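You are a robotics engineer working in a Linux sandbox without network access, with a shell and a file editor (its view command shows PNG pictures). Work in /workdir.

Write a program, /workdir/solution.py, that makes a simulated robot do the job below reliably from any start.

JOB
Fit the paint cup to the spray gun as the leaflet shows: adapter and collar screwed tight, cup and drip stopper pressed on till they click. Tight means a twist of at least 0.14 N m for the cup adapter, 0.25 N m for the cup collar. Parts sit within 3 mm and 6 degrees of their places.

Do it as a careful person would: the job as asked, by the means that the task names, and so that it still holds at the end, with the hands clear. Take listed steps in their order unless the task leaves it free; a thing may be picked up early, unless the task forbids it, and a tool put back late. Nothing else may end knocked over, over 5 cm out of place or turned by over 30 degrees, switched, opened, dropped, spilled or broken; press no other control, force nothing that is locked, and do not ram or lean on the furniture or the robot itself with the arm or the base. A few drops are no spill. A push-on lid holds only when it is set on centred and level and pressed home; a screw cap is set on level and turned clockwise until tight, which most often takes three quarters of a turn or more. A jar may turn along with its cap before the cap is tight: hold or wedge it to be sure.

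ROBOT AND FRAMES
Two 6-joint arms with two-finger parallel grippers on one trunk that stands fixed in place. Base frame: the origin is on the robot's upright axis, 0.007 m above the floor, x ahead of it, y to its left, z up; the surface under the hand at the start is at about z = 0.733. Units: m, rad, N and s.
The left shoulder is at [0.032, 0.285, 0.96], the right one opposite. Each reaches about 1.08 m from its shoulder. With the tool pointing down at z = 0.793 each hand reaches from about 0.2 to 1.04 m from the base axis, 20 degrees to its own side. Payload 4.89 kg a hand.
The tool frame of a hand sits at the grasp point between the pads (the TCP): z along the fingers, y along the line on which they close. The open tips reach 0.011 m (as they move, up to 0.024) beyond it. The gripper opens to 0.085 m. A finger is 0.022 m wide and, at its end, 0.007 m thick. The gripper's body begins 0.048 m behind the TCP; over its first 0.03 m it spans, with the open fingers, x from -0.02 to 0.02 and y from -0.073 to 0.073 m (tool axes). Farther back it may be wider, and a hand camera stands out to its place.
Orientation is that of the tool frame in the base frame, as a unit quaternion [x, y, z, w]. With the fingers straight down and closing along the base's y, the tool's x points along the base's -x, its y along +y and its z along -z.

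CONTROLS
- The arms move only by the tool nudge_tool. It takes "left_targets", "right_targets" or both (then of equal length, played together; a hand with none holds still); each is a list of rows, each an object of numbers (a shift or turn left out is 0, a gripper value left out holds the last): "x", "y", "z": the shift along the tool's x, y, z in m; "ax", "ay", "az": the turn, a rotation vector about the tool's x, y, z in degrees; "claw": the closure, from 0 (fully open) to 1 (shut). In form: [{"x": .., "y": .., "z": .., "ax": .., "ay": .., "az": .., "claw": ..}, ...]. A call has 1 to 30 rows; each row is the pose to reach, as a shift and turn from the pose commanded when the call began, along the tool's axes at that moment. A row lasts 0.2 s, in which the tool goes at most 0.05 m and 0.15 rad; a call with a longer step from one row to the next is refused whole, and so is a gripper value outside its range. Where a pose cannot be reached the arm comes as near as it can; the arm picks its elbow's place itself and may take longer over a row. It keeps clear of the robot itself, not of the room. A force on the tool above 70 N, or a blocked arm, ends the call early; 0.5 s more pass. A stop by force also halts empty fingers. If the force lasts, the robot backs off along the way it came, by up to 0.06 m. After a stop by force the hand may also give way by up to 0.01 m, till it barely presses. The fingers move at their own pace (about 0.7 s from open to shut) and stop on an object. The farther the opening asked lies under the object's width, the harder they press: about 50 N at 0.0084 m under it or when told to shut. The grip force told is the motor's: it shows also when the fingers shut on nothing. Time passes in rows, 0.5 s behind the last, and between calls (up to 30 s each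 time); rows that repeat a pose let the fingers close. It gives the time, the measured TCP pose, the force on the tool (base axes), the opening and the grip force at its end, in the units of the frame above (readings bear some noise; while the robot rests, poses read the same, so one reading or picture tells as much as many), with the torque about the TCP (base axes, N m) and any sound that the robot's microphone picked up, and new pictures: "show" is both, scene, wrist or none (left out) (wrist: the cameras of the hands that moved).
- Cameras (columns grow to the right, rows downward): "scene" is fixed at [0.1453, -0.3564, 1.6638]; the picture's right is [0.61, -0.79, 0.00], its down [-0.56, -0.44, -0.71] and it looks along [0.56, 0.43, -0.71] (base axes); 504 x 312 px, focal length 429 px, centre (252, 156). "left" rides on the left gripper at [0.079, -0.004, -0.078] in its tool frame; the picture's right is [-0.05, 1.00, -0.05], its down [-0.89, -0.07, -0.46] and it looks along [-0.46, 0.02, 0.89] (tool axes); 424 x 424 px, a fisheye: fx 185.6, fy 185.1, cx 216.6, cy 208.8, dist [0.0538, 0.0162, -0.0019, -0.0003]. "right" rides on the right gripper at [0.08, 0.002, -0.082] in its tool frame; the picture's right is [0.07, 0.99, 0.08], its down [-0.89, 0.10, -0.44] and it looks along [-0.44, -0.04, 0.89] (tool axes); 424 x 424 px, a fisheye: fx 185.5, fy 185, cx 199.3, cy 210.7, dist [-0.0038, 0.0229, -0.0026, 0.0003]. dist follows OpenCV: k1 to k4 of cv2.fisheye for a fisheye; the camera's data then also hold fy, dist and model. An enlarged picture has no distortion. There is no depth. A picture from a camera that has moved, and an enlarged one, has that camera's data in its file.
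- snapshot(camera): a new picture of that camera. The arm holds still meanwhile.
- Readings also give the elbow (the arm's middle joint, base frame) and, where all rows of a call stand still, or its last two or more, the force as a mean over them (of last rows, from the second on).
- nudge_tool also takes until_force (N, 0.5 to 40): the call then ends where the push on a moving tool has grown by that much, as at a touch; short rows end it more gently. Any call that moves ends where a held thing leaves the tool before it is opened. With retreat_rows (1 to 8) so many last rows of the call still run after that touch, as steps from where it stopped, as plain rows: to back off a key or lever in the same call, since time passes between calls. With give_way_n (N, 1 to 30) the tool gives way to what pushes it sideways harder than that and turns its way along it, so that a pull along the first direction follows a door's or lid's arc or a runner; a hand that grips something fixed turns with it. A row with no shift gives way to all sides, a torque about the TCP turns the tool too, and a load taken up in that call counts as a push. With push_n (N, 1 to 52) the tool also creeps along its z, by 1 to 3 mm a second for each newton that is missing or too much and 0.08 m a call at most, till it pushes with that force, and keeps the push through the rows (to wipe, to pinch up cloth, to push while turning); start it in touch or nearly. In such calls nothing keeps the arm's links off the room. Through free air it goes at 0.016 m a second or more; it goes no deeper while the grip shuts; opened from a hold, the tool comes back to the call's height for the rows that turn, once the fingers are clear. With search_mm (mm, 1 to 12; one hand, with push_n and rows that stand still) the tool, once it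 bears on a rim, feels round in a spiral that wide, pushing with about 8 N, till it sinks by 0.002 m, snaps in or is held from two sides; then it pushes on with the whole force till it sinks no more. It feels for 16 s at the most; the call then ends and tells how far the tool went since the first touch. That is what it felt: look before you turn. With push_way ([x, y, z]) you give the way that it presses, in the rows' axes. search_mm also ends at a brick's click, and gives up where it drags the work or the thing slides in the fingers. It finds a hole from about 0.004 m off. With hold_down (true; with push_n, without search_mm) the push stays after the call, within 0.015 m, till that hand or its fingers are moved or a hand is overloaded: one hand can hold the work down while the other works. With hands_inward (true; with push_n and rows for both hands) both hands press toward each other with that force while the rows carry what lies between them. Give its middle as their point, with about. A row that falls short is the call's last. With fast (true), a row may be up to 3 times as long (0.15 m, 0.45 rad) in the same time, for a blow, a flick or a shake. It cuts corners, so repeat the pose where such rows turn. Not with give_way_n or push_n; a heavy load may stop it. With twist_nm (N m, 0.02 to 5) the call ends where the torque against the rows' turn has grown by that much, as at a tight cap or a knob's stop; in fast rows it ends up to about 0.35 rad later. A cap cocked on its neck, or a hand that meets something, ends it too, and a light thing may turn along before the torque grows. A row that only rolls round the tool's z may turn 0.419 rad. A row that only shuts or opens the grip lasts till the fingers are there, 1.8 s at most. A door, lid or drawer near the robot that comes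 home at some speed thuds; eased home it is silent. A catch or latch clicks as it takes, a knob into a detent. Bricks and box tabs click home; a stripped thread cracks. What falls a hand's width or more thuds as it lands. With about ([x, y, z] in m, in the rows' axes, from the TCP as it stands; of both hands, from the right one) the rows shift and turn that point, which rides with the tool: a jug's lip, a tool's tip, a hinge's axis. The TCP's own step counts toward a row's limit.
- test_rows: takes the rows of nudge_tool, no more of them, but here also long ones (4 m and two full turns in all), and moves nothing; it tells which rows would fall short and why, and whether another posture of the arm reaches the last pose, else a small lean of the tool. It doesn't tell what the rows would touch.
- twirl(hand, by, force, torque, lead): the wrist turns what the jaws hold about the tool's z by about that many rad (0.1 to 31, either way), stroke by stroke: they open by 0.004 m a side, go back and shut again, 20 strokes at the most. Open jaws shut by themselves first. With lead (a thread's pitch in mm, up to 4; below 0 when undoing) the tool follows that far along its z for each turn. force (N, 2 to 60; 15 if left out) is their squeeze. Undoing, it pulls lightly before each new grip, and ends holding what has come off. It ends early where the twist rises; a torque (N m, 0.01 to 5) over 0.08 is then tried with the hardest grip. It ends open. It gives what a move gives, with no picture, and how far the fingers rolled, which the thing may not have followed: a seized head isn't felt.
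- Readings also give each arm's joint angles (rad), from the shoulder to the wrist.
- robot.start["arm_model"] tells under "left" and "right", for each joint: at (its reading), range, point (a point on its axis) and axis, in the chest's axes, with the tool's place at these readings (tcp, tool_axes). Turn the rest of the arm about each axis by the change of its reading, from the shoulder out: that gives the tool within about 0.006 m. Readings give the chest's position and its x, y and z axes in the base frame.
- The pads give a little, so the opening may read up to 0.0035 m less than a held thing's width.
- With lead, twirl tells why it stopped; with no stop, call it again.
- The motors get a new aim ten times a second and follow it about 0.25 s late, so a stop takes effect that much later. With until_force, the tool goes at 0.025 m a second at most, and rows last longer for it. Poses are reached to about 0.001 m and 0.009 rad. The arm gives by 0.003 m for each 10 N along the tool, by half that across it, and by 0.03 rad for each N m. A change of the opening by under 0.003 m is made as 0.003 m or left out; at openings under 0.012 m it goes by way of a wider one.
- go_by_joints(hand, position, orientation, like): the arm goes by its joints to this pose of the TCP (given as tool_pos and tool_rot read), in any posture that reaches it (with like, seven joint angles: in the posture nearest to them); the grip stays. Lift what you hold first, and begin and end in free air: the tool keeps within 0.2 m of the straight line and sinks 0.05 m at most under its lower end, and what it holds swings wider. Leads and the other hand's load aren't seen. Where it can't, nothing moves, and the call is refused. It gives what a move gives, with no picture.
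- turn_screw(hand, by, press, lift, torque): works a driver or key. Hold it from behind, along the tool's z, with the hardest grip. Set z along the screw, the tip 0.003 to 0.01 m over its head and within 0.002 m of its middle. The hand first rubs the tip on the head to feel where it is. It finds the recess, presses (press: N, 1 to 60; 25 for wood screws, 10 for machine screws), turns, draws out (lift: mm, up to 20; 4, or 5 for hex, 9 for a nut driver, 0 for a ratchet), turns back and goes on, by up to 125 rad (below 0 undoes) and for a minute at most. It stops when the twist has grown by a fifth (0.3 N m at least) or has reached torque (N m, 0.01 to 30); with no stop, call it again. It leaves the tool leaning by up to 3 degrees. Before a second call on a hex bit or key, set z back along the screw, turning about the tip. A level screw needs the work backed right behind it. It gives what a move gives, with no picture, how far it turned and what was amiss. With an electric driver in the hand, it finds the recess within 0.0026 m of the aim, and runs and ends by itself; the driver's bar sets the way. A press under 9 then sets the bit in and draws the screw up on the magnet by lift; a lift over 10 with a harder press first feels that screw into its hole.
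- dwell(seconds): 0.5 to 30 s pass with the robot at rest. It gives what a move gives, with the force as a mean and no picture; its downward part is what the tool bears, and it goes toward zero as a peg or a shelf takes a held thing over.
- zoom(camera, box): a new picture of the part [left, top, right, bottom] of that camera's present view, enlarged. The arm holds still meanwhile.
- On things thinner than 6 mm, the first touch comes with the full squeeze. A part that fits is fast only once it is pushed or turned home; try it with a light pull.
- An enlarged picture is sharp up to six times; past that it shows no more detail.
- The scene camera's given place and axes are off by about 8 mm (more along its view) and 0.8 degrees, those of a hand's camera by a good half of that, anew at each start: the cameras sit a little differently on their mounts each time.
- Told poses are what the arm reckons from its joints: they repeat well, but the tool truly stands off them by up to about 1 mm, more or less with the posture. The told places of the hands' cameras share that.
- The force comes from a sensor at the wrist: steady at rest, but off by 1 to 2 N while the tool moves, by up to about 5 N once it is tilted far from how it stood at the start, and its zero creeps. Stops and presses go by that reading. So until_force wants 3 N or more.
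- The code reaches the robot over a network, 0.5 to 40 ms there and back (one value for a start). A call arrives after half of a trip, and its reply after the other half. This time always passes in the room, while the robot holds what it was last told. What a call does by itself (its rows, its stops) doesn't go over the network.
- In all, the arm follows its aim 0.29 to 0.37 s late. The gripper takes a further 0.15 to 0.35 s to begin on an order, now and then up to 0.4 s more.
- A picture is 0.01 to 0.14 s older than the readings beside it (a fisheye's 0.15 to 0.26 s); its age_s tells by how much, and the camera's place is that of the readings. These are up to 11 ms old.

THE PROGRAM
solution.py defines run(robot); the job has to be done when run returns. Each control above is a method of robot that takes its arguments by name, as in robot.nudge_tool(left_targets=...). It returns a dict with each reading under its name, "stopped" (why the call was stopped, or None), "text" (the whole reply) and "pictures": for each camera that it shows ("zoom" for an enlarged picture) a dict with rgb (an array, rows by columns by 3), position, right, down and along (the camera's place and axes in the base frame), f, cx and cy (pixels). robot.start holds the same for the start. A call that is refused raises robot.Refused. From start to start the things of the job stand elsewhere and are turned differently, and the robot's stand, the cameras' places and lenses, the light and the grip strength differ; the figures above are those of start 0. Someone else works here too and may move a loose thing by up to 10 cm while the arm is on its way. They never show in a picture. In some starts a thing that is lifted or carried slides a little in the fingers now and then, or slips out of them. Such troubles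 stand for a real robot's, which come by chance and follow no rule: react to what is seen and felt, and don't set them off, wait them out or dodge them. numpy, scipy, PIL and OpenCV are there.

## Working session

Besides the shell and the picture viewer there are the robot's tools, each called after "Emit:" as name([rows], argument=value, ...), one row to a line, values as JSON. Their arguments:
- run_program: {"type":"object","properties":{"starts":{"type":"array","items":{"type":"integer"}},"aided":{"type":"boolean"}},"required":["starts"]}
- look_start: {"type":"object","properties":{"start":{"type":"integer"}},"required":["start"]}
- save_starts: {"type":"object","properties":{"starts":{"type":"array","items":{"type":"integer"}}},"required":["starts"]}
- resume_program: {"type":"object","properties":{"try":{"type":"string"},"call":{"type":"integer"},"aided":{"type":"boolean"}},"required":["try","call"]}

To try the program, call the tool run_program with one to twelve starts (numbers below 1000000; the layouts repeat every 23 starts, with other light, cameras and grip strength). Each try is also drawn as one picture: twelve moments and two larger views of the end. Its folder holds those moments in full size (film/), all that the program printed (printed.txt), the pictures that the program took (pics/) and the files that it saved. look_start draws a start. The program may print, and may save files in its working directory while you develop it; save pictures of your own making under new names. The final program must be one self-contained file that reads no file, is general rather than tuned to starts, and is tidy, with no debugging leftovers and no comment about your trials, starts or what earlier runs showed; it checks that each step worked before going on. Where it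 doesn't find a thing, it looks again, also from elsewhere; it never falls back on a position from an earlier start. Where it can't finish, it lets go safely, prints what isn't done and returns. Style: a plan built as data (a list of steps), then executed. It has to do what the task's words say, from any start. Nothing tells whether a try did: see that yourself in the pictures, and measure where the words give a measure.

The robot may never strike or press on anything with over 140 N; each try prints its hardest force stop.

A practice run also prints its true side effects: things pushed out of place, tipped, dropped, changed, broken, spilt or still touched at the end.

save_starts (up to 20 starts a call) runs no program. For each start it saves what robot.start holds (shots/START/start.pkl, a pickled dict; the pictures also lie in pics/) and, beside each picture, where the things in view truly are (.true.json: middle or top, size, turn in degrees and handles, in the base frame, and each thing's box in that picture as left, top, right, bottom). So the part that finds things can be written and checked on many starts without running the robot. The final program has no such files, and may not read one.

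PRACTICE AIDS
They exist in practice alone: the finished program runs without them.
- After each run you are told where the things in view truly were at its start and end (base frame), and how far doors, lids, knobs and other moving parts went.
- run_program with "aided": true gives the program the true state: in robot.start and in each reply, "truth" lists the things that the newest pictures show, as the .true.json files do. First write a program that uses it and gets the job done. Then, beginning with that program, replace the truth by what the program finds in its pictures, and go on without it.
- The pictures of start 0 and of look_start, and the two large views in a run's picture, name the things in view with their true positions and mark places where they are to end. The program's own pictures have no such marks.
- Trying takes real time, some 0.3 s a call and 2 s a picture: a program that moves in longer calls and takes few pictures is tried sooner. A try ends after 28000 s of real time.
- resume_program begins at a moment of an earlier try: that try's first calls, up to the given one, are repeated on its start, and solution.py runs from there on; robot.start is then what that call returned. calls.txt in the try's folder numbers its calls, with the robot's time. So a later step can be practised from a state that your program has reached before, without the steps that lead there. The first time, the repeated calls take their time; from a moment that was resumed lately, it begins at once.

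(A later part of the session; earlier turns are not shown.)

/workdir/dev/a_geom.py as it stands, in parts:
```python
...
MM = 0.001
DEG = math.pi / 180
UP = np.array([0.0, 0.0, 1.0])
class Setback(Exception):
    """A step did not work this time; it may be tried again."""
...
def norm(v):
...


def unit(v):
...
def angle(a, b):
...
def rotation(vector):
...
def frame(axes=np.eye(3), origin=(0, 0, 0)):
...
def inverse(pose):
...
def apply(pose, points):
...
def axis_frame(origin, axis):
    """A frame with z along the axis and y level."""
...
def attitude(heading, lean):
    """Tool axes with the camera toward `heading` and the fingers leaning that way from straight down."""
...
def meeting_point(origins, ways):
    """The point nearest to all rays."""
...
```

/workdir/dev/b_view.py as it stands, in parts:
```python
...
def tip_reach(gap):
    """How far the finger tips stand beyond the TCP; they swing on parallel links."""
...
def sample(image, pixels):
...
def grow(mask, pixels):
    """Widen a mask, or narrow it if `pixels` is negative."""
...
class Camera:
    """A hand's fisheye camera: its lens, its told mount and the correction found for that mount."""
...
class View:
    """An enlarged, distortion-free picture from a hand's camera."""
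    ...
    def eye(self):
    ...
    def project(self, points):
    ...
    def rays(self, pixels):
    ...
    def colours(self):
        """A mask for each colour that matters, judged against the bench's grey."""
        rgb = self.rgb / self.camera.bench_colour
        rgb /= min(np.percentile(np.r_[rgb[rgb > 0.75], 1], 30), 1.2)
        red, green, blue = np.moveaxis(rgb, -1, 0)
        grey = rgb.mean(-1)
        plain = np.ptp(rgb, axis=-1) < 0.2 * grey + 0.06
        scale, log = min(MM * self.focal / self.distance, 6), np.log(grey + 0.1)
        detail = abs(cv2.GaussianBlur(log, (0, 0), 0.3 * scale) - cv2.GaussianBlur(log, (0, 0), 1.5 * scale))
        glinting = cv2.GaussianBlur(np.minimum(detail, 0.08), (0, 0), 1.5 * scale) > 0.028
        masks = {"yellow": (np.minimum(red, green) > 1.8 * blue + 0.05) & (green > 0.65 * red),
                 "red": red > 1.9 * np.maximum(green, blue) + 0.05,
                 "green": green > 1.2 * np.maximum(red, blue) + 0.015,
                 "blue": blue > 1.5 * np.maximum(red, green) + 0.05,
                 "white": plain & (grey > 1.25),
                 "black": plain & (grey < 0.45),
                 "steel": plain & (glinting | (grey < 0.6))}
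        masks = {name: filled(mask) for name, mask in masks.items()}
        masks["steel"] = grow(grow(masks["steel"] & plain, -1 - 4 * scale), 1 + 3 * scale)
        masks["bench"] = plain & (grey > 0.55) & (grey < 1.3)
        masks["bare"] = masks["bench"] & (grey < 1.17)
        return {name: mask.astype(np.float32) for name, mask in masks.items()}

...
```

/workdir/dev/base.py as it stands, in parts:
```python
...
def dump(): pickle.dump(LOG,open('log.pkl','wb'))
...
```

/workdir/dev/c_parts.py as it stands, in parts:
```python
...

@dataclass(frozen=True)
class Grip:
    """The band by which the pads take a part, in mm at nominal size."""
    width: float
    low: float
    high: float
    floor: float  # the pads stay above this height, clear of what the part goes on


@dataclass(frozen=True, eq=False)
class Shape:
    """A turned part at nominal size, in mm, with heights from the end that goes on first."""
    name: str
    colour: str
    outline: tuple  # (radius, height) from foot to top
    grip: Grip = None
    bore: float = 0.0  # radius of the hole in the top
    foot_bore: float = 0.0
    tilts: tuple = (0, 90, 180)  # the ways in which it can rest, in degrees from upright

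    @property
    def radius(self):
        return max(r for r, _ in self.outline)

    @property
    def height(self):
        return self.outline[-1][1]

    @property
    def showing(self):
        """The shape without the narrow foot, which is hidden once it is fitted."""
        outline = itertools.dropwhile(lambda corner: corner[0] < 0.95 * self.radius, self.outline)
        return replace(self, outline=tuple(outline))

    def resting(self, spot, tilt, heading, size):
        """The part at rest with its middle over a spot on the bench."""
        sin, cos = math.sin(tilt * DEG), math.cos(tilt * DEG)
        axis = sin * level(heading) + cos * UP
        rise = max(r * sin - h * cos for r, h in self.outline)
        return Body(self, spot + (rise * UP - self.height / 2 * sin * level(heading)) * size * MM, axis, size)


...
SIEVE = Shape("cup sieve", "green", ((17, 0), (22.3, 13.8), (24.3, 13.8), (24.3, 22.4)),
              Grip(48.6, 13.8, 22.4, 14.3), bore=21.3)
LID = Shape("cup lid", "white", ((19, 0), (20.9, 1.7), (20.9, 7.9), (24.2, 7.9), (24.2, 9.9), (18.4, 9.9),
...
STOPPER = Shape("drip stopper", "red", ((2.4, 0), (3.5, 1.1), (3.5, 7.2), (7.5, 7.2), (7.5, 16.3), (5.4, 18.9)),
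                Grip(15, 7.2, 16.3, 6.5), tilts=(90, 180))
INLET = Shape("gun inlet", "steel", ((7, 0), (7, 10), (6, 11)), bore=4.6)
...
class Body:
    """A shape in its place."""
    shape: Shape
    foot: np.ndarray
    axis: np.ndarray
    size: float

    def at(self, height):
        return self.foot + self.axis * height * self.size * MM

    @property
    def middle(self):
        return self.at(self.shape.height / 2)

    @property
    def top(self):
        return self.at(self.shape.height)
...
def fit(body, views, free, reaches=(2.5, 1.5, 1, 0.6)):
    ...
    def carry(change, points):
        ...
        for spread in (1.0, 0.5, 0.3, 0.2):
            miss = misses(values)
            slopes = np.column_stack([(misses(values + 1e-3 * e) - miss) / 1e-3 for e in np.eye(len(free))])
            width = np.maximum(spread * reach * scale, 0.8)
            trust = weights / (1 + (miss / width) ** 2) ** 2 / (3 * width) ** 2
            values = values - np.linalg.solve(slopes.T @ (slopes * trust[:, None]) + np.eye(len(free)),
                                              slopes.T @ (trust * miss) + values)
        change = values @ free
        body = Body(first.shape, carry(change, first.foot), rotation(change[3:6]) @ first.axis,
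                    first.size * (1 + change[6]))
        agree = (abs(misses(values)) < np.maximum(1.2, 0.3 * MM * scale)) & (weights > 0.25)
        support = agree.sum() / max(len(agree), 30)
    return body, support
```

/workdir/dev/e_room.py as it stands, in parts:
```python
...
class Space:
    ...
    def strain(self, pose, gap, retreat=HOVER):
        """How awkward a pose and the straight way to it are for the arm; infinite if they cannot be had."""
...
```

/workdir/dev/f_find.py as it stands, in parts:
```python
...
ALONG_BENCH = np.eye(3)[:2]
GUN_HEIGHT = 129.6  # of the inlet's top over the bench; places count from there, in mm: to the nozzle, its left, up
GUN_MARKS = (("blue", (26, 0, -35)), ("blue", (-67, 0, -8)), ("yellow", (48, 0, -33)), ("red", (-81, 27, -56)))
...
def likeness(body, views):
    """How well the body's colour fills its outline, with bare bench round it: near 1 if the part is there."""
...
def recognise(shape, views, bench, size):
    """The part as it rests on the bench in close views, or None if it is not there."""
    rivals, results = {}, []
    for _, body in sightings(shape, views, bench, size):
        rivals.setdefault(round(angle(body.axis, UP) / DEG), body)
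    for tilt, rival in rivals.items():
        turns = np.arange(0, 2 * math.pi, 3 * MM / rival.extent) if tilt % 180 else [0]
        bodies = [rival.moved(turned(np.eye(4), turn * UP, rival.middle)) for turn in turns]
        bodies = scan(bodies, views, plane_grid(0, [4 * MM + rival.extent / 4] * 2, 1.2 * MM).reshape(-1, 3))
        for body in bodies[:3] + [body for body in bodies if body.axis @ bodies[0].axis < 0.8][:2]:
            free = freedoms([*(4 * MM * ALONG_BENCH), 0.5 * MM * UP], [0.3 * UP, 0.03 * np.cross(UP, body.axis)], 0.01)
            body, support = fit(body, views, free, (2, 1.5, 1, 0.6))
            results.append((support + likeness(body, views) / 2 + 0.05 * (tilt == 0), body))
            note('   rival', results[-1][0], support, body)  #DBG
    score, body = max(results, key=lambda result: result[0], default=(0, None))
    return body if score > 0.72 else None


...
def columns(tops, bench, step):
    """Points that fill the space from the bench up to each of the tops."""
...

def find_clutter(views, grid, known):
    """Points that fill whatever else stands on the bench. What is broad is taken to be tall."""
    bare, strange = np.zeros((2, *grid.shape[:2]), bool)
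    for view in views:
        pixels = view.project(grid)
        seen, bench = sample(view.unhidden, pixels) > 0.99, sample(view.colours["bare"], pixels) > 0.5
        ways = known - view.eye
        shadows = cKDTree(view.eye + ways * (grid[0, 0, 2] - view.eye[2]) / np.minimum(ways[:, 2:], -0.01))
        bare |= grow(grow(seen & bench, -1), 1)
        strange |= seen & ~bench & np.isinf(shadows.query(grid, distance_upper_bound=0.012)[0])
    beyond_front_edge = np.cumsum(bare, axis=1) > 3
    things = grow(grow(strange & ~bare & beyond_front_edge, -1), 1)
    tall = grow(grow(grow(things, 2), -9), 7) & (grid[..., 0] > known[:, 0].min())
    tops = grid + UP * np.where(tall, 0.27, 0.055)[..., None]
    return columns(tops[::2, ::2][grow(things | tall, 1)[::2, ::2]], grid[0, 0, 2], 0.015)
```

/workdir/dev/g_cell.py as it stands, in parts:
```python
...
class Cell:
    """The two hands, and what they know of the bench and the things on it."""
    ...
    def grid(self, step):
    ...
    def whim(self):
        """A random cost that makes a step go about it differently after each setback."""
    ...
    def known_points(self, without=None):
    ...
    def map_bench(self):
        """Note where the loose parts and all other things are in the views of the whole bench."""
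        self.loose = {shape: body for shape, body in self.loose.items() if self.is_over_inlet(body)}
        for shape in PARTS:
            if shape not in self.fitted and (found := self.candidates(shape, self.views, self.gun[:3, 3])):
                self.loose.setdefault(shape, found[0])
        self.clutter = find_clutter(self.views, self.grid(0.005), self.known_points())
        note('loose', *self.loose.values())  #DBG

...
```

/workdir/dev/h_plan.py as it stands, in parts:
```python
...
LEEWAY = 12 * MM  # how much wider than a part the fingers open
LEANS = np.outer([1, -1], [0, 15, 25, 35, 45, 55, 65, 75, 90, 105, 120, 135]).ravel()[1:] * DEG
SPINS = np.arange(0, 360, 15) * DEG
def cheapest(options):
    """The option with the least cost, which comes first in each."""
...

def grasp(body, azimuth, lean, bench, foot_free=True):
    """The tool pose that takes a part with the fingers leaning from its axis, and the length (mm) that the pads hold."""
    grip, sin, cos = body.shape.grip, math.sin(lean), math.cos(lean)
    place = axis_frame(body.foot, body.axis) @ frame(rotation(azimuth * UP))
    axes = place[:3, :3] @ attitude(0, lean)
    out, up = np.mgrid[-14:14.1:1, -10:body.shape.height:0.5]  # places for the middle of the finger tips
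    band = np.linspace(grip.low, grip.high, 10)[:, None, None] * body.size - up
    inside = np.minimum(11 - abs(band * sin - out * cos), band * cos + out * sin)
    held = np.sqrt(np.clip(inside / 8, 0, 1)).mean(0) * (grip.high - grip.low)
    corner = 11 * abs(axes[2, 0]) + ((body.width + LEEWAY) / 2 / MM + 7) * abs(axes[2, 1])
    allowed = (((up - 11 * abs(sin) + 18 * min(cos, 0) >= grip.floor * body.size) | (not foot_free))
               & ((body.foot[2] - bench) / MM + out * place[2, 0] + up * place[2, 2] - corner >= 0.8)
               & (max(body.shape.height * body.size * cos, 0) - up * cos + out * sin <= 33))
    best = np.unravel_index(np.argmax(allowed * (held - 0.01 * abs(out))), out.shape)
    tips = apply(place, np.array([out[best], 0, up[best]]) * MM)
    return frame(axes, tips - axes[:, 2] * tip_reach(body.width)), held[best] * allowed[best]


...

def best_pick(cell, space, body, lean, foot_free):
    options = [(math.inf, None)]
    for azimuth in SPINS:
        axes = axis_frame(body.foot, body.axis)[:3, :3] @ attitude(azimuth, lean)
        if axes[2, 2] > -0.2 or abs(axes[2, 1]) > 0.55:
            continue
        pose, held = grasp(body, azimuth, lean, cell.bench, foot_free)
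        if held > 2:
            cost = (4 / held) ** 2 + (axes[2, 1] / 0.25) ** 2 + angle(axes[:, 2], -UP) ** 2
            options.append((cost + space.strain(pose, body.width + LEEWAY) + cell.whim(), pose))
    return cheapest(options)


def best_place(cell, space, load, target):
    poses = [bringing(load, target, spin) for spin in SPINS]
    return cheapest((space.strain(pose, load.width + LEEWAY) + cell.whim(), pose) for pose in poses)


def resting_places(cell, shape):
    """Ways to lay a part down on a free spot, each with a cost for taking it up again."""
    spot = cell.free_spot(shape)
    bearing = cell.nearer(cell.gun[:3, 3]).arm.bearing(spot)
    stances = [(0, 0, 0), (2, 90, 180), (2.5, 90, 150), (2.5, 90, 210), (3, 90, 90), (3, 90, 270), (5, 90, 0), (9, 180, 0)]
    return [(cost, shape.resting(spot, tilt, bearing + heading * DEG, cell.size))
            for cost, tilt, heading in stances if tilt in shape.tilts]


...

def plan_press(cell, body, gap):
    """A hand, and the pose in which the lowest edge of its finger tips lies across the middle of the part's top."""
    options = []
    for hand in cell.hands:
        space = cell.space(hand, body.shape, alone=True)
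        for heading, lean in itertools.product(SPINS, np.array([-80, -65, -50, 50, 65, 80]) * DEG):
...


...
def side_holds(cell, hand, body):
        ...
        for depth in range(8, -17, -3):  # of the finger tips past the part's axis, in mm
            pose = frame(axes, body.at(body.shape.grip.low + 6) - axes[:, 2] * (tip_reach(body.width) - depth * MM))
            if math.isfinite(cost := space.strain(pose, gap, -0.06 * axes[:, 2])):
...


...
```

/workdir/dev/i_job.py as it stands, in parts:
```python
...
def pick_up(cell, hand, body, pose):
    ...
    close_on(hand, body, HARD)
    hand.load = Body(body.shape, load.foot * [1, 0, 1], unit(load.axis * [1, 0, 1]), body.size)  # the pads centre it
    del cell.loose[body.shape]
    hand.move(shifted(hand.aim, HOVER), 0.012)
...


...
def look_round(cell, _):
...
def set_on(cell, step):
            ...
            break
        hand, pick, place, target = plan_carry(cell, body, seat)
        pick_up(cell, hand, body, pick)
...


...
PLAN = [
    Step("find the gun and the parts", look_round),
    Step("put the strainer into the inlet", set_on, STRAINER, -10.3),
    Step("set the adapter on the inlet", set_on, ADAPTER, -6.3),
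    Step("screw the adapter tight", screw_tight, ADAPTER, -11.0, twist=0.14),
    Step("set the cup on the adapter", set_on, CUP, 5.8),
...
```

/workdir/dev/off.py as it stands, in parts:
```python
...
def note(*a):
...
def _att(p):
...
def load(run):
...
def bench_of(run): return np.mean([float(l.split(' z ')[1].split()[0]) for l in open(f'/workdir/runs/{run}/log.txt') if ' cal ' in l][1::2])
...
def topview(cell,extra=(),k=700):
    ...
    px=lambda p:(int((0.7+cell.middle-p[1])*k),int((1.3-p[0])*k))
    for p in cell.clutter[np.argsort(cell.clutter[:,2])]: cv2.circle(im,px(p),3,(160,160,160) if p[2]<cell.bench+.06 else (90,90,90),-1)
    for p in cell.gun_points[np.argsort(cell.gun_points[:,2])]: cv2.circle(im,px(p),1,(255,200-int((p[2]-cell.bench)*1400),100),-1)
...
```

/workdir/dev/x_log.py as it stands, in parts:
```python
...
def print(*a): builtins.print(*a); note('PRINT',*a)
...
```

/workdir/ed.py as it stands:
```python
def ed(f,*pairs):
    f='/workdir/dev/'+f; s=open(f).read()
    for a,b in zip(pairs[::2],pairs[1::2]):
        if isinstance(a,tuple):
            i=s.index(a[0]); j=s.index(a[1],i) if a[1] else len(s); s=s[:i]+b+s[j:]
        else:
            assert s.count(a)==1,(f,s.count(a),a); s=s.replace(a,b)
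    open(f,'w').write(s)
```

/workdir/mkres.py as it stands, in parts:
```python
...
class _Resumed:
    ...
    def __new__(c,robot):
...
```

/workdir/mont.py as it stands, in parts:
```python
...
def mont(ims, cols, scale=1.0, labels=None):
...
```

View /workdir/tmp/a.png

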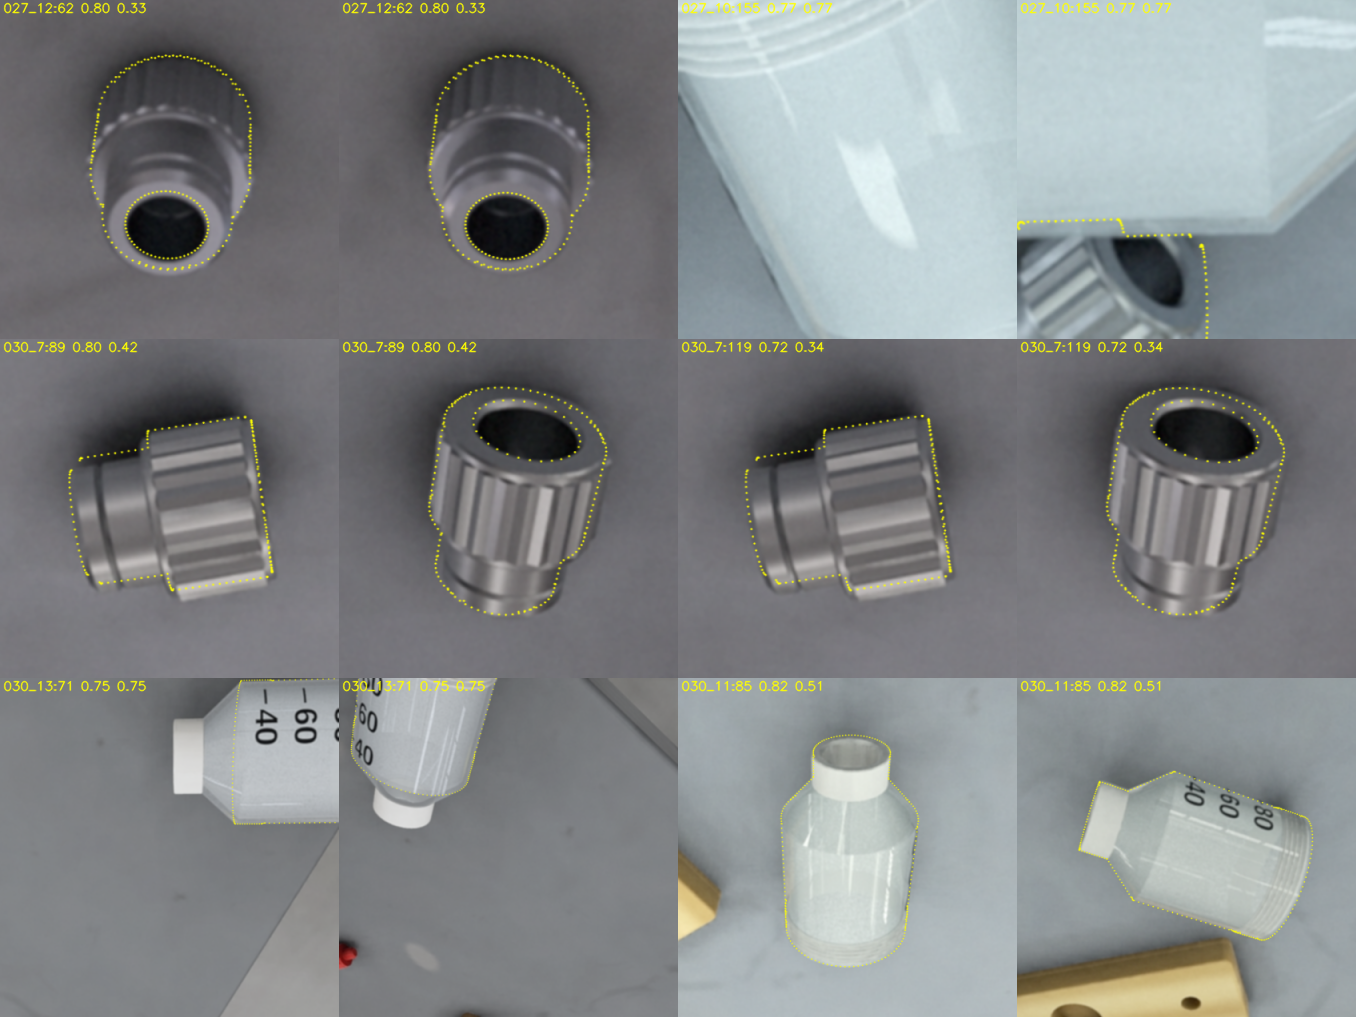

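```bash
cd /workdir && python - <<'E'
from ed import ed
ed('f_find.py','''            results.append((support + likeness(body, views) / 2 + 0.05 * (tilt == 0), body))
''','''            like = likeness(body, views)
            results.append(((like > 0.25) * support + like / 2 + 0.05 * (tilt == 0), body))
''','score > 0.72','score > 0.65')
E
cat > tmp/mksur.py <<'E'
# first survey of each layout, with the state after look_round
exec(open('dev/off.py').read())
os.makedirs('tmp/sur',exist_ok=True)
for R in ('030','027','025','024'):
  for d in sorted(glob.glob(f'runs/{R}_start*')):
    s=int(d.split('start')[1])%23
    if os.path.exists(f'tmp/sur/{s}.pkl'): continue
    f=open(d+'/views.pkl','rb'); raw=[]
    while len(raw)<12:
        try: x=pickle.load(f)
        except Exception: break
        if x['kind']=='view' and x['tag']=='survey': raw.append(x)
    if len(raw)<12: continue
    if raw[0]['camera'].get('bench_colour') is None:
        cams,V,F=load(d[5:])
        for x in raw: x['camera']=dict(cams[x['hand']].__dict__)
    pickle.dump(dict(views=raw,bench=bench_of(d[5:]),run=d[5:]),open(f'tmp/sur/{s}.pkl','wb')); print(d,end=' ')
E
python tmp/mksur.py
cat >> dev/off.py <<'E'
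def mkview(d):
    c=Camera.__new__(Camera); c.__dict__.update(d['camera']); v=View(d['picture'],c,d['gap'],norm(d['point']-d['picture']['position'])); v.truth=d.get('truth'); v.point=d['point']; return v
def mkcell(s):
    class R: pass
    f=f'/workdir/shots/{s}/start.pkl'; r=R(); r.start=pickle.load(open(f if os.path.exists(f) else '/workdir/shots/0/start.pkl','rb')); cell=Cell(r)
    d=pickle.load(open(f'/workdir/tmp/sur/{s}.pkl','rb')); cell.bench=d['bench']; cell.views=[mkview(x) for x in d['views']]
    cell.middle=np.mean([v.point[1] for v in cell.views])
    cell.survey=lambda:None
    def mi(hand,near): hand.inlet=near.copy()
    cell.measure_inlet=mi; look_round(cell,None); return cell
E
cat > tmp/leaf.py <<'E'
exec(open('dev/off.py').read())
sift=cv2.SIFT_create()
for s in (17,19,10,11,16,0,3,5):
    d=pickle.load(open(f'tmp/sur/{s}.pkl','rb')); V=[mkview(x) for x in d['views']][1::2]
    K=[sift.detectAndCompute(v.rgb.mean(-1).astype(np.uint8),None) for v in V]; P=[]
    for i,j in itertools.combinations(range(6),2):
        if min(len(K[i][0]),len(K[j][0]))<3: continue
        for m,n in cv2.BFMatcher().knnMatch(K[i][1],K[j][1],2):
            if m.distance<.8*n.distance:
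                o=np.array([V[i].eye,V[j].eye]); w=np.array([V[i].rays(K[i][0][m.queryIdx].pt),V[j].rays(K[j][0][m.trainIdx].pt)]); p=meeting_point(o,w)
                if norm(np.cross(p-o[0],w[0]))<.0007 and angle(*w)>.15 and p[0]>.95 and .01<p[2]-d['bench']<.4: P.append(p)
    P=np.array(P)
    if len(P)<10: print(s,'few'); continue
    best=None
    for _ in range(500):
        a=P[np.random.choice(len(P),3,replace=False)]; n=unit(np.cross(a[1]-a[0],a[2]-a[0])); k=abs((P-a[0])@n)<.003
        if norm(n)>.5 and (best is None or k.sum()>best.sum()): best=k
    Q=P[best]; n=np.linalg.svd(Q-Q.mean(0))[2][2]; print(s,len(P),len(Q),'slope',round(math.acos(abs(n[2]))/DEG,1),'top',(Q[:,2].max()-d['bench']).round(3))
E
python tmp/leaf.py
```

```text
runs/030_start10 runs/030_start11 runs/030_start12 runs/030_start13 runs/030_start15 runs/030_start16 runs/030_start17 runs/030_start18 runs/030_start19 runs/030_start2 runs/030_start7 runs/030_start9 runs/027_start0 runs/027_start1 runs/027_start14 runs/027_start3 runs/027_start4 runs/027_start5 runs/027_start8 runs/025_start6 17 78 66 slope 58.9 top 0.087
19 93 83 slope 58.8 top 0.077
10 91 57 slope 60.0 top 0.091
11 124 90 slope 60.5 top 0.116
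16 141 79 slope 59.7 top 0.091
0 102 68 slope 59.9 top 0.118
3 157 111 slope 59.9 top 0.097
5 128 119 slope 58.1 top 0.097
```

```bash
cd /workdir && cp -r dev dev_030 && python - <<'E'
from ed import ed
ed('c_parts.py',
('@dataclass(frozen=True)\nclass Grip','@dataclass(frozen=True, eq=False)\nclass Shape'),'''@dataclass(frozen=True)
class Grip:
    """The band by which the pads take a part, in mm at nominal size. With no band, they take it by its ends."""
    width: float
    low: float = 0.0
    high: float = 0.0
    floor: float = -math.inf  # the pads stay above this height, clear of what the part goes on


''',
'''    def resting(self, spot''','''    @property
    def makeshift_grips(self):
        """The grips that serve only to move the part on the bench."""
        band = [height for radius, height in self.outline if radius > 0.98 * self.radius]
        return Grip(2 * self.radius, band[0], band[-1]), Grip(self.height)

    def resting(self, spot''',
'''    size: float

    def at(''','''    size: float
    makeshift: Grip = None

    def at(''',
'''    @property
    def width(self):
        return self.shape.grip.width * self.size * MM

    def moved(self, pose):
        return Body(self.shape, apply(pose, self.foot), pose[:3, :3] @ self.axis, self.size)
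''','''    @property
    def grip(self):
        return self.makeshift or self.shape.grip

    @property
    def width(self):
        return self.grip.width * self.size * MM

    def moved(self, pose):
        return replace(self, foot=apply(pose, self.foot), axis=pose[:3, :3] @ self.axis)
''',
'''        body = Body(first.shape, carry(change, first.foot), rotation(change[3:6]) @ first.axis,
                    first.size * (1 + change[6]))''','''        body = replace(first, foot=carry(change, first.foot), axis=rotation(change[3:6]) @ first.axis,
                       size=first.size * (1 + change[6]))''',
'Grip(48.6, 13.8, 22.4, 14.3), bore=21.3)','Grip(48.6, 13.8, 22.4, 14.3), bore=21.3, tilts=(0, 62, 90, 180))',
'tilts=(90, 180))','tilts=(57, 90, 180))')
ed('f_find.py',('def find_clutter',None),'''def bare_in_any(views, grid):
    """Where some view sees the bare bench through a point of the grid, so that nothing can be there."""
    bare = np.zeros(grid.shape[:2], bool)
    for view in views:
        bare |= grow(grow(sample(view.colours["bare"] * view.unhidden, view.project(grid)) > 0.5, -1), 1)
    return bare


def find_clutter(views, grid, known):
    """Points that fill whatever else stands on the bench, for a grid of 5 mm. What is broad is taken to be tall."""
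    bare, strange = bare_in_any(views, grid), np.zeros(grid.shape[:2], bool)
    for view in views:
        ways = known - view.eye
        shadows = cKDTree(view.eye + ways * (grid[0, 0, 2] - view.eye[2]) / np.minimum(ways[:, 2:], -0.01))
        covered = ~bare & (sample((1 - view.colours["bare"]) * view.unhidden, view.project(grid)) > 0.5)
        strange[covered] |= np.isinf(shadows.query(grid[covered], distance_upper_bound=0.012)[0])
    beyond_front_edge = np.cumsum(bare, axis=1) > 3
    things = grow(grow(strange & beyond_front_edge, -1), 1)
    heights, rising = np.full(things.shape, 0.01), things
    for height in np.arange(0.01, 0.06, 0.01):
        rising = rising & ~bare_in_any(views, grid + height * UP)
        heights[grow(rising, 1)] = height + 0.008
    tall = grow(grow(grow(things, 2), -9), 7) & (grid[..., 0] > known[:, 0].min())
    _, labels, boxes, _ = cv2.connectedComponentsWithStats(tall.astype(np.uint8))
    leaflet = tall & (boxes[labels, cv2.CC_STAT_HEIGHT] > 70)
    slope = cv2.dilate(np.cumsum(leaflet, axis=1) * 5 * MM * math.tan(LEAFLET_LEAN), np.ones((11, 1)))
    heights = np.where(leaflet, np.minimum(slope, 0.27), np.where(grow(tall & ~leaflet, 1), 0.27, heights))
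    tops = grid + UP * heights[..., None]
    return columns(tops[grow(things | tall, 1) & (np.indices(tall.shape).sum(0) % 2 == 0)], grid[0, 0, 2], 0.015)
''','GUN_HEIGHT = 129.6','LEAFLET_LEAN = 60 * DEG  # it stands on an easel, and is the widest thing on the bench\nGUN_HEIGHT = 129.6')
ed('h_plan.py',
'def grasp(body, azimuth, lean, bench, foot_free=True):','def grasp(body, azimuth, lean, bench):',
'grip, sin, cos = body.shape.grip,','grip, sin, cos = body.grip,',
'(((up - 11 * abs(sin) + 18 * min(cos, 0) >= grip.floor * body.size) | (not foot_free))','((up - 11 * abs(sin) + 18 * min(cos, 0) >= grip.floor * body.size)',
('def best_pick','def best_place'),'''def band_grasps(body, lean, bench):
    for azimuth in SPINS:
        axes = axis_frame(body.foot, body.axis)[:3, :3] @ attitude(azimuth, lean)
        if axes[2, 2] < -0.2 and abs(axes[2, 1]) < 0.55:
            yield grasp(body, azimuth, lean, bench)


def end_grasps(body, lean, bench):
    """The tool poses that take a lying part by its ends, with the length (mm) that the pads reach past its axis."""
    if abs(body.axis[2]) > 0.25 or body.width > 0.06 or abs(lean) > 70 * DEG:
        return
    for side, aside in itertools.product((-1, 1), (0, -7, 7)):
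        axes = attitude(math.atan2(side * body.axis[0], -side * body.axis[1]), lean)
        room = (body.middle[2] - bench) / MM + aside * axes[2, 0] - 11 * abs(axes[2, 0]) - 0.8
        depth = min(room / math.cos(lean), 5)
        yield frame(axes, body.middle + axes @ [aside * MM, 0, depth * MM - tip_reach(body.width)]), depth


def best_pick(cell, space, body, lean, floor):
    options = [(math.inf, None)]
    for pose, held in (band_grasps if body.grip.high else end_grasps)(body, lean, floor):
        if held > 1.5:
            cost = (4 / held) ** 2 + (pose[2, 1] / 0.25) ** 2 + angle(pose[:3, 2], -UP) ** 2
            options.append((cost + space.strain(pose, body.width + LEEWAY) + cell.whim(), pose))
    return cheapest(options)


''',
('    stances = [','def plan_press'),'''    stances = [(9, 180, 0)] + [(0, 0, 0)] * (0 in shape.tilts)
    for cost, heading in ((2, 180), (2.5, 150), (2.5, 210), (3, 90), (3, 270), (5, 0)):
        stances.append((cost, shape.tilts[-2], heading))
        if shape.radius > 0.8 * shape.height:  # a flat part settles on its foot by itself
            stances.append((1, 30, heading))
    return [(cost, shape.resting(spot, tilt, bearing + heading * DEG, cell.size))
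            for cost, tilt, heading in sorted(stances)]


def plan_carry(cell, body, seat):
    """A hand, the part as it is to be taken, the poses to pick and to place it, and its place then.

    That is its seat, or else a better place on the bench."""
    spaces = [cell.space(hand, body.shape, alone=True) for hand in cell.hands]
    places, (band, ends) = resting_places(cell, body.shape), body.shape.makeshift_grips
    ways = [(detour + 300 * rise, replace(body, makeshift=grip), cell.bench + rise, targets)
            for detour, grip, targets in ((0, None, [(0, seat)]), (8, band, places), (10, ends, places))
            for rise in (0, 5 * MM, 20 * MM)]  # how far the finger tips stay off the bench, to clear a low thing
    best = (math.inf,)
    for detour, taken, floor, targets in sorted(ways, key=lambda way: way[0]):
        if best[0] < detour + 1:
            break
        picks = [(*best_pick(cell, space, taken, lean, floor), space) for space in spaces for lean in LEANS]
        for (extra, target), (cost, pick, space) in itertools.product(targets, sorted(picks, key=lambda pick: pick[0])):
            if detour + extra + cost < best[0]:
                more, place = best_place(cell, space, taken.moved(inverse(pick)), target)
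                best = cheapest([best, (detour + extra + cost + more, space.hand, taken, pick, place, target)])
    if math.isinf(best[0]):
        raise Setback(f"there is no way to take the {body.shape.name}")
    note('carry', best[0], best[1].name, best[2].makeshift, 'pick', _att(best[3]), 'place', _att(best[4]), 'seat' if best[5] is seat else best[5], body.moved(inverse(best[3])))  #DBG
    return best[1:]


''','body.at(body.shape.grip.low + 6)','body.at(body.grip.low + 6)')
ed('i_job.py','hand, pick, place, target = plan_carry','hand, body, pick, place, target = plan_carry',
'''    hand.load = Body(body.shape, load.foot * [1, 0, 1], unit(load.axis * [1, 0, 1]), body.size)  # the pads centre it
''','''    axis = unit(load.axis * ([1, 0, 1] if body.grip.high else [0, 1, 0]))  # the pads square it up and centre it
    hand.load = replace(load, foot=load.middle * [1, 0, 1] - axis * norm(load.middle - load.foot), axis=axis)
''')
E
cat > tmp/cells.py <<'E'
exec(open('dev/off.py').read())
ims=[]
class P(pickle.Pickler):
    def persistent_id(s,o):
        if isinstance(o,Shape): return ('shape',o.name)
        if type(o).__name__=='R' or isinstance(o,View): return ('none',0)
        if isinstance(o,dict) and 'text' in o and 'time' in o: return ('reply',0)
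        if isinstance(o,type) and globals().get(o.__name__) is o and o.__name__ in ('Cell','Hand','Arm','Camera','Body'): return ('class',o.__name__)
for s in range(20):
    t=time.time(); cell=mkcell(s); im=topview(cell,k=250); 
    cv2.putText(im,f'{s} {time.time()-t:.0f}s {len(cell.clutter)}',(5,15),0,.45,(0,0,255)); ims.append(im)
    del cell.survey,cell.measure_inlet; os.makedirs(f'runs/cell_start{s}',exist_ok=True); P(open(f'runs/cell_start{s}/state0.pkl','wb')).dump((PLAN[1].text,cell))
cv2.imwrite('tmp/a.png',np.vstack([np.hstack(ims[i:i+4]) for i in range(0,len(ims),4)]))
E
sed -i 's/cv2.circle(im,px(p),3,(160,160,160) if p\[2\]<cell.bench+.06 else (90,90,90),-1)/cv2.circle(im,px(p),k\/\/250,(int(215-380*math.sqrt(p[2]-cell.bench)),)*3,-1)/' dev/off.py; python tmp/cells.py
```

```text
(no output)
```

View /workdir/tmp/a.png

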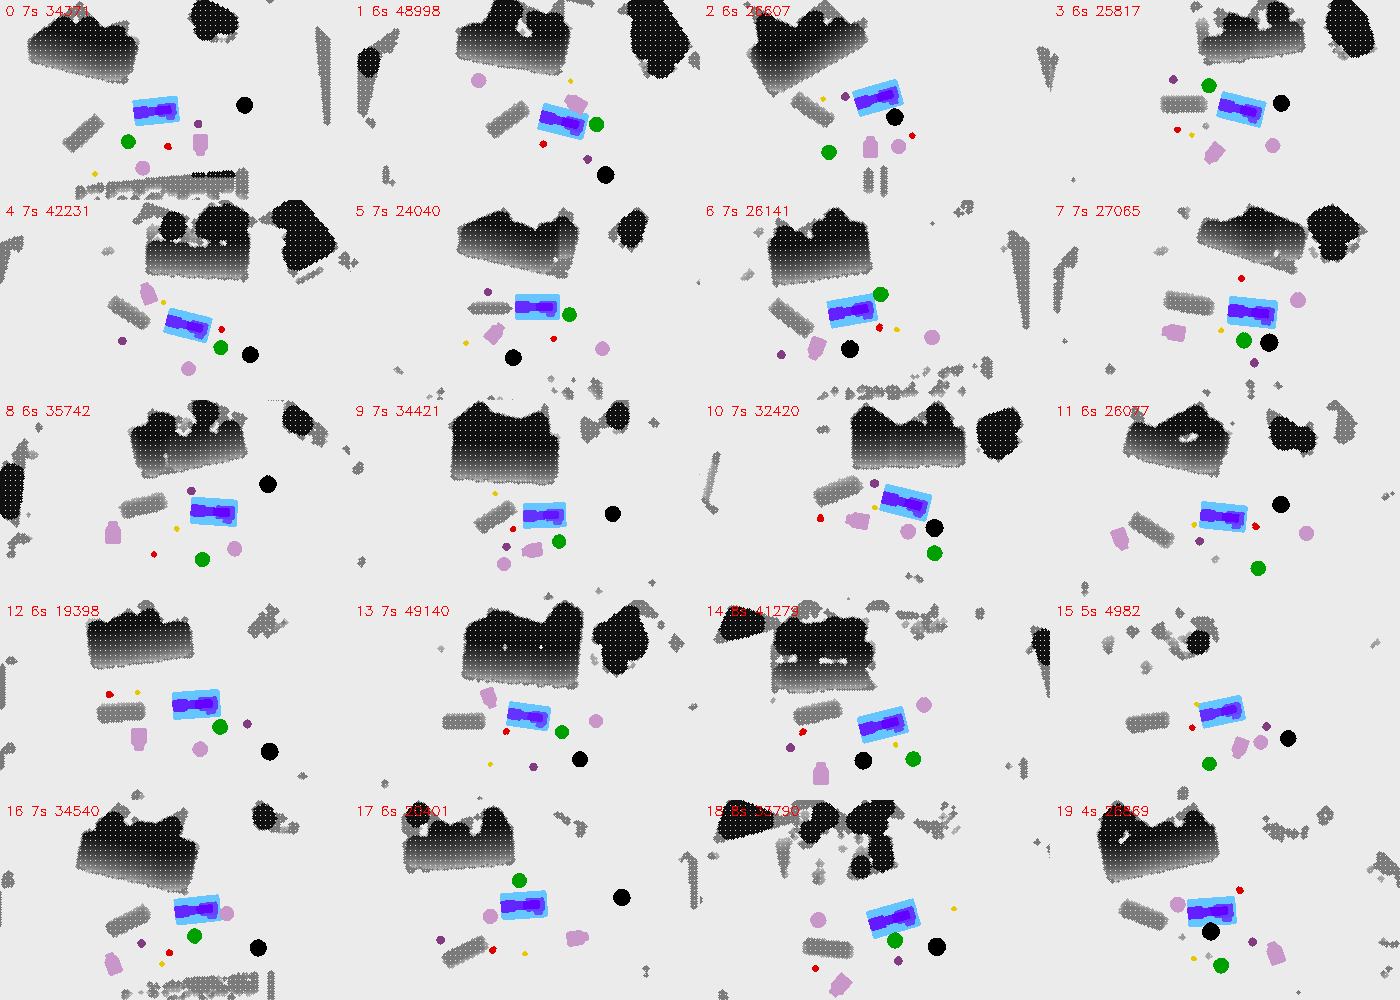

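```bash
cd /workdir && python - <<'E'
exec(open('dev/off.py').read())
ims=[];lab=[]
for s,ns in ((15,(1,3,7)),(18,(1,3,7)),(0,(0,2,6))):
    d=pickle.load(open(f'tmp/sur/{s}.pkl','rb'))
    for n in ns:
        v=mkview(d['views'][n]); im=v.rgb[...,::-1].astype(np.uint8).copy(); ims.append(im); m=im.copy(); m[v.colours['bare']<.5]//=3; ims.append(m); lab+=[f'{s}:{n} {v.camera.bench_colour.round()}','']
cv2.imwrite('tmp/a.png',mont(ims,6,.55,lab))
E
```

```text
(no output)
```

View /workdir/tmp/a.png

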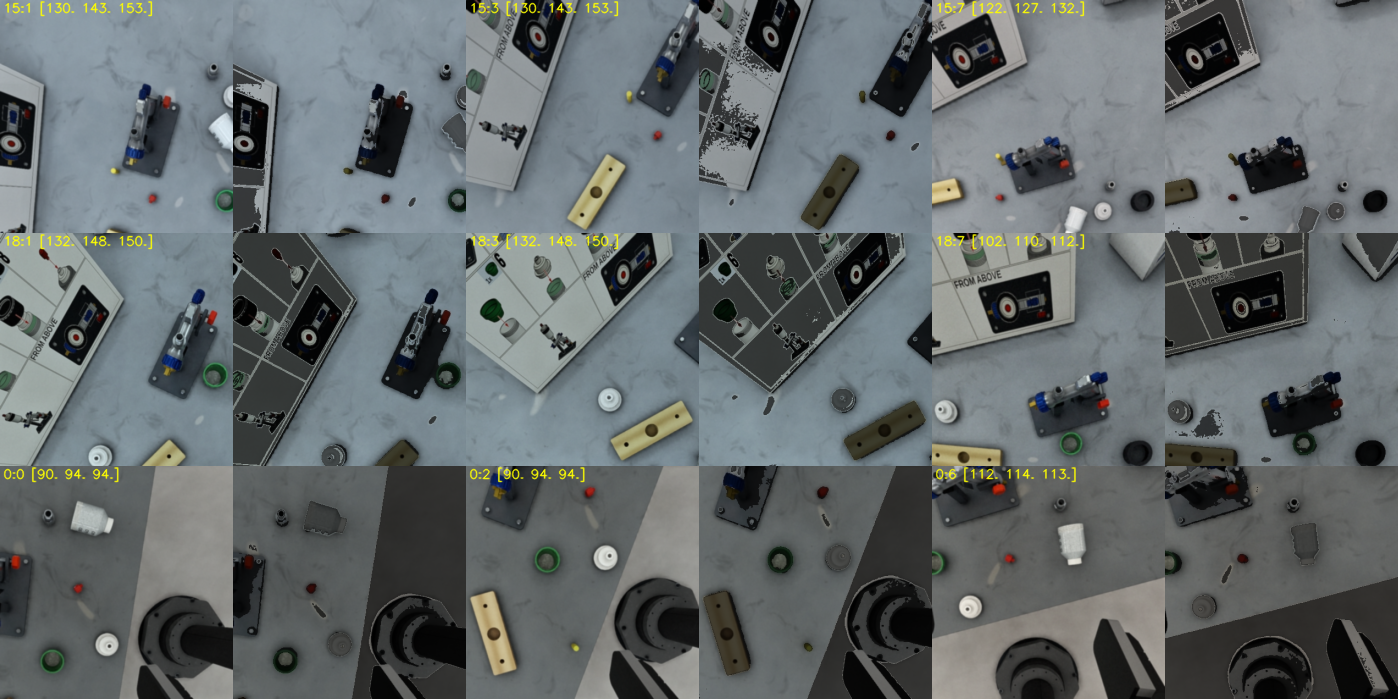

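```bash
cd /workdir && python - <<'E'
exec(open('dev/off.py').read())
ims=[];lab=[]
for s in range(20):
    d=pickle.load(open(f'tmp/sur/{s}.pkl','rb'))
    for n in (3,7):
        v=mkview(d['views'][n]); rgb=cv2.GaussianBlur(v.rgb,(0,0),1.5)/v.camera.bench_colour; w=(rgb[...,0]-rgb[...,2])/rgb.mean(-1)
        im=np.zeros(rgb.shape,np.uint8); im[:]=(rgb.mean(-1)*100).clip(0,255)[...,None]
        for t,c in ((.03,(255,0,0)),(.05,(0,200,0)),(.08,(0,220,255)),(.12,(0,0,255))): im[w>t]=c
        ims.append(im); lab.append(f'{s}')
cv2.imwrite('tmp/a.png',mont(ims,10,.33,lab))
E
```

```text
(no output)
```

View /workdir/tmp/a.png

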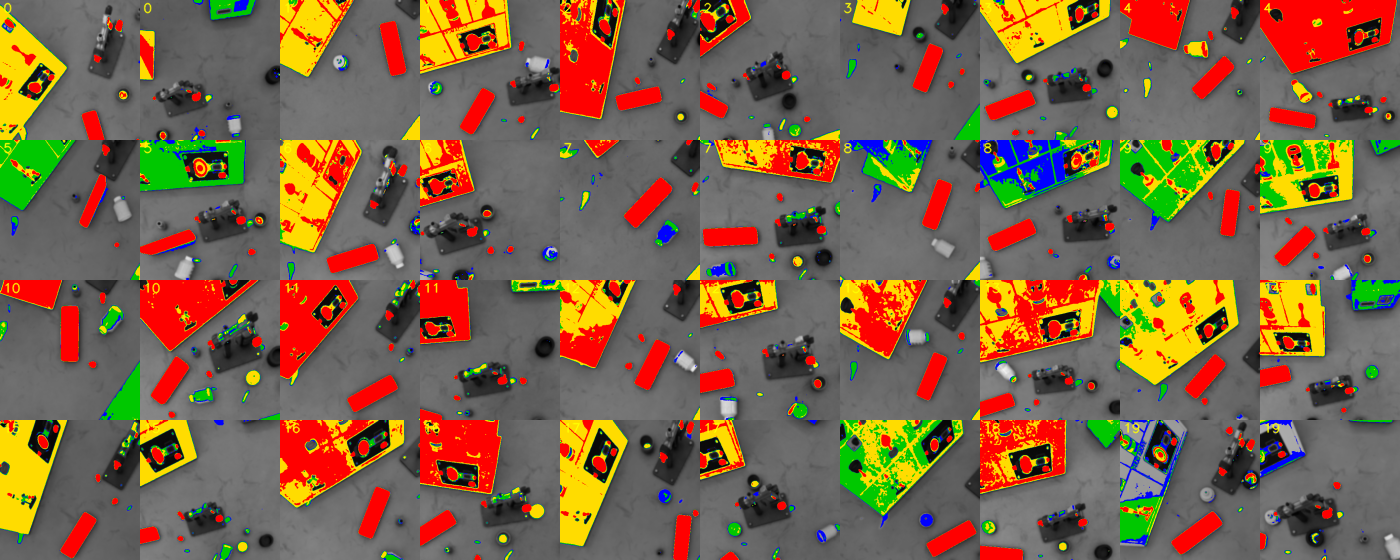

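```bash
cd /workdir && python - <<'E'
from ed import ed
ed('b_view.py','''        masks["bare"] = masks["bench"] & (grey < 1.17)
''','''        warmth = cv2.GaussianBlur((red - blue) / (grey + 0.01), (0, 0), 1.5)
        masks["bare"] = masks["bench"] & (grey < 1.17) & (warmth < 0.035)
        masks["wood"] = warmth > 0.28
''')
ed('f_find.py',('def bare_in_any',None),'''def find_clutter(views, grid, known, gun):
    """Points that fill whatever else stands on the bench: the flat wooden holder, the leaflet and other things.

    The grid's step is 5 mm. What is broad or far back is taken to be tall; far in front, plain colours are floor."""
    bare, strange, wood = np.zeros((3, *grid.shape[:2]), bool)
    for view in views:
        pixels, ways = view.project(grid), known - view.eye
        seen, bench = sample(view.unhidden, pixels) > 0.99, sample(view.colours["bare"], pixels) > 0.5
        shadows = cKDTree(view.eye + ways * (grid[0, 0, 2] - view.eye[2]) / np.minimum(ways[:, 2:], -0.01))
        bare |= grow(grow(seen & bench, -1), 1)
        wood |= seen & (sample(view.colours["wood"], pixels) > 0.5)
        strange[seen & ~bench] |= np.isinf(shadows.query(grid[seen & ~bench], distance_upper_bound=0.008)[0])
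    behind, things = grid[..., 0] - gun[0], grow(grow(strange & ~bare, -2), 2)
    wood = grow(grow(grow(wood & things, 2), -4), 4) & (behind < 0.15)
    others = grow(grow(grow(things & ~wood & (behind > -0.15), 2), -4), 2)
    _, labels, boxes, _ = cv2.connectedComponentsWithStats(others.astype(np.uint8))
    leaflet = others & (boxes[labels, cv2.CC_STAT_HEIGHT] > 70)
    slope = cv2.dilate(np.cumsum(leaflet, axis=1) * 5 * MM * math.tan(LEAFLET_LEAN), np.ones((11, 1)))
    tall = grow(grow(others, -7), 9) | grow(others & (behind > 0.15), 2)
    heights = np.select([grow(leaflet, 2), tall, grow(others, 1), grow(things & wood, 1)],
                        [np.minimum(slope, 0.27), 0.27, 0.055, 0.017])
    tops = (grid + UP * heights[..., None])[np.indices(tall.shape).sum(0) % 2 == 0]
    return columns(tops, grid[0, 0, 2], 0.012)
''')
ed('g_cell.py','''        self.clutter = find_clutter(self.views, self.grid(0.005), self.known_points())
''','''        self.clutter = find_clutter(self.views, self.grid(0.005), self.known_points(), self.gun[:3, 3])
''')
E
python tmp/cells.py
```

```text
(no output)
```

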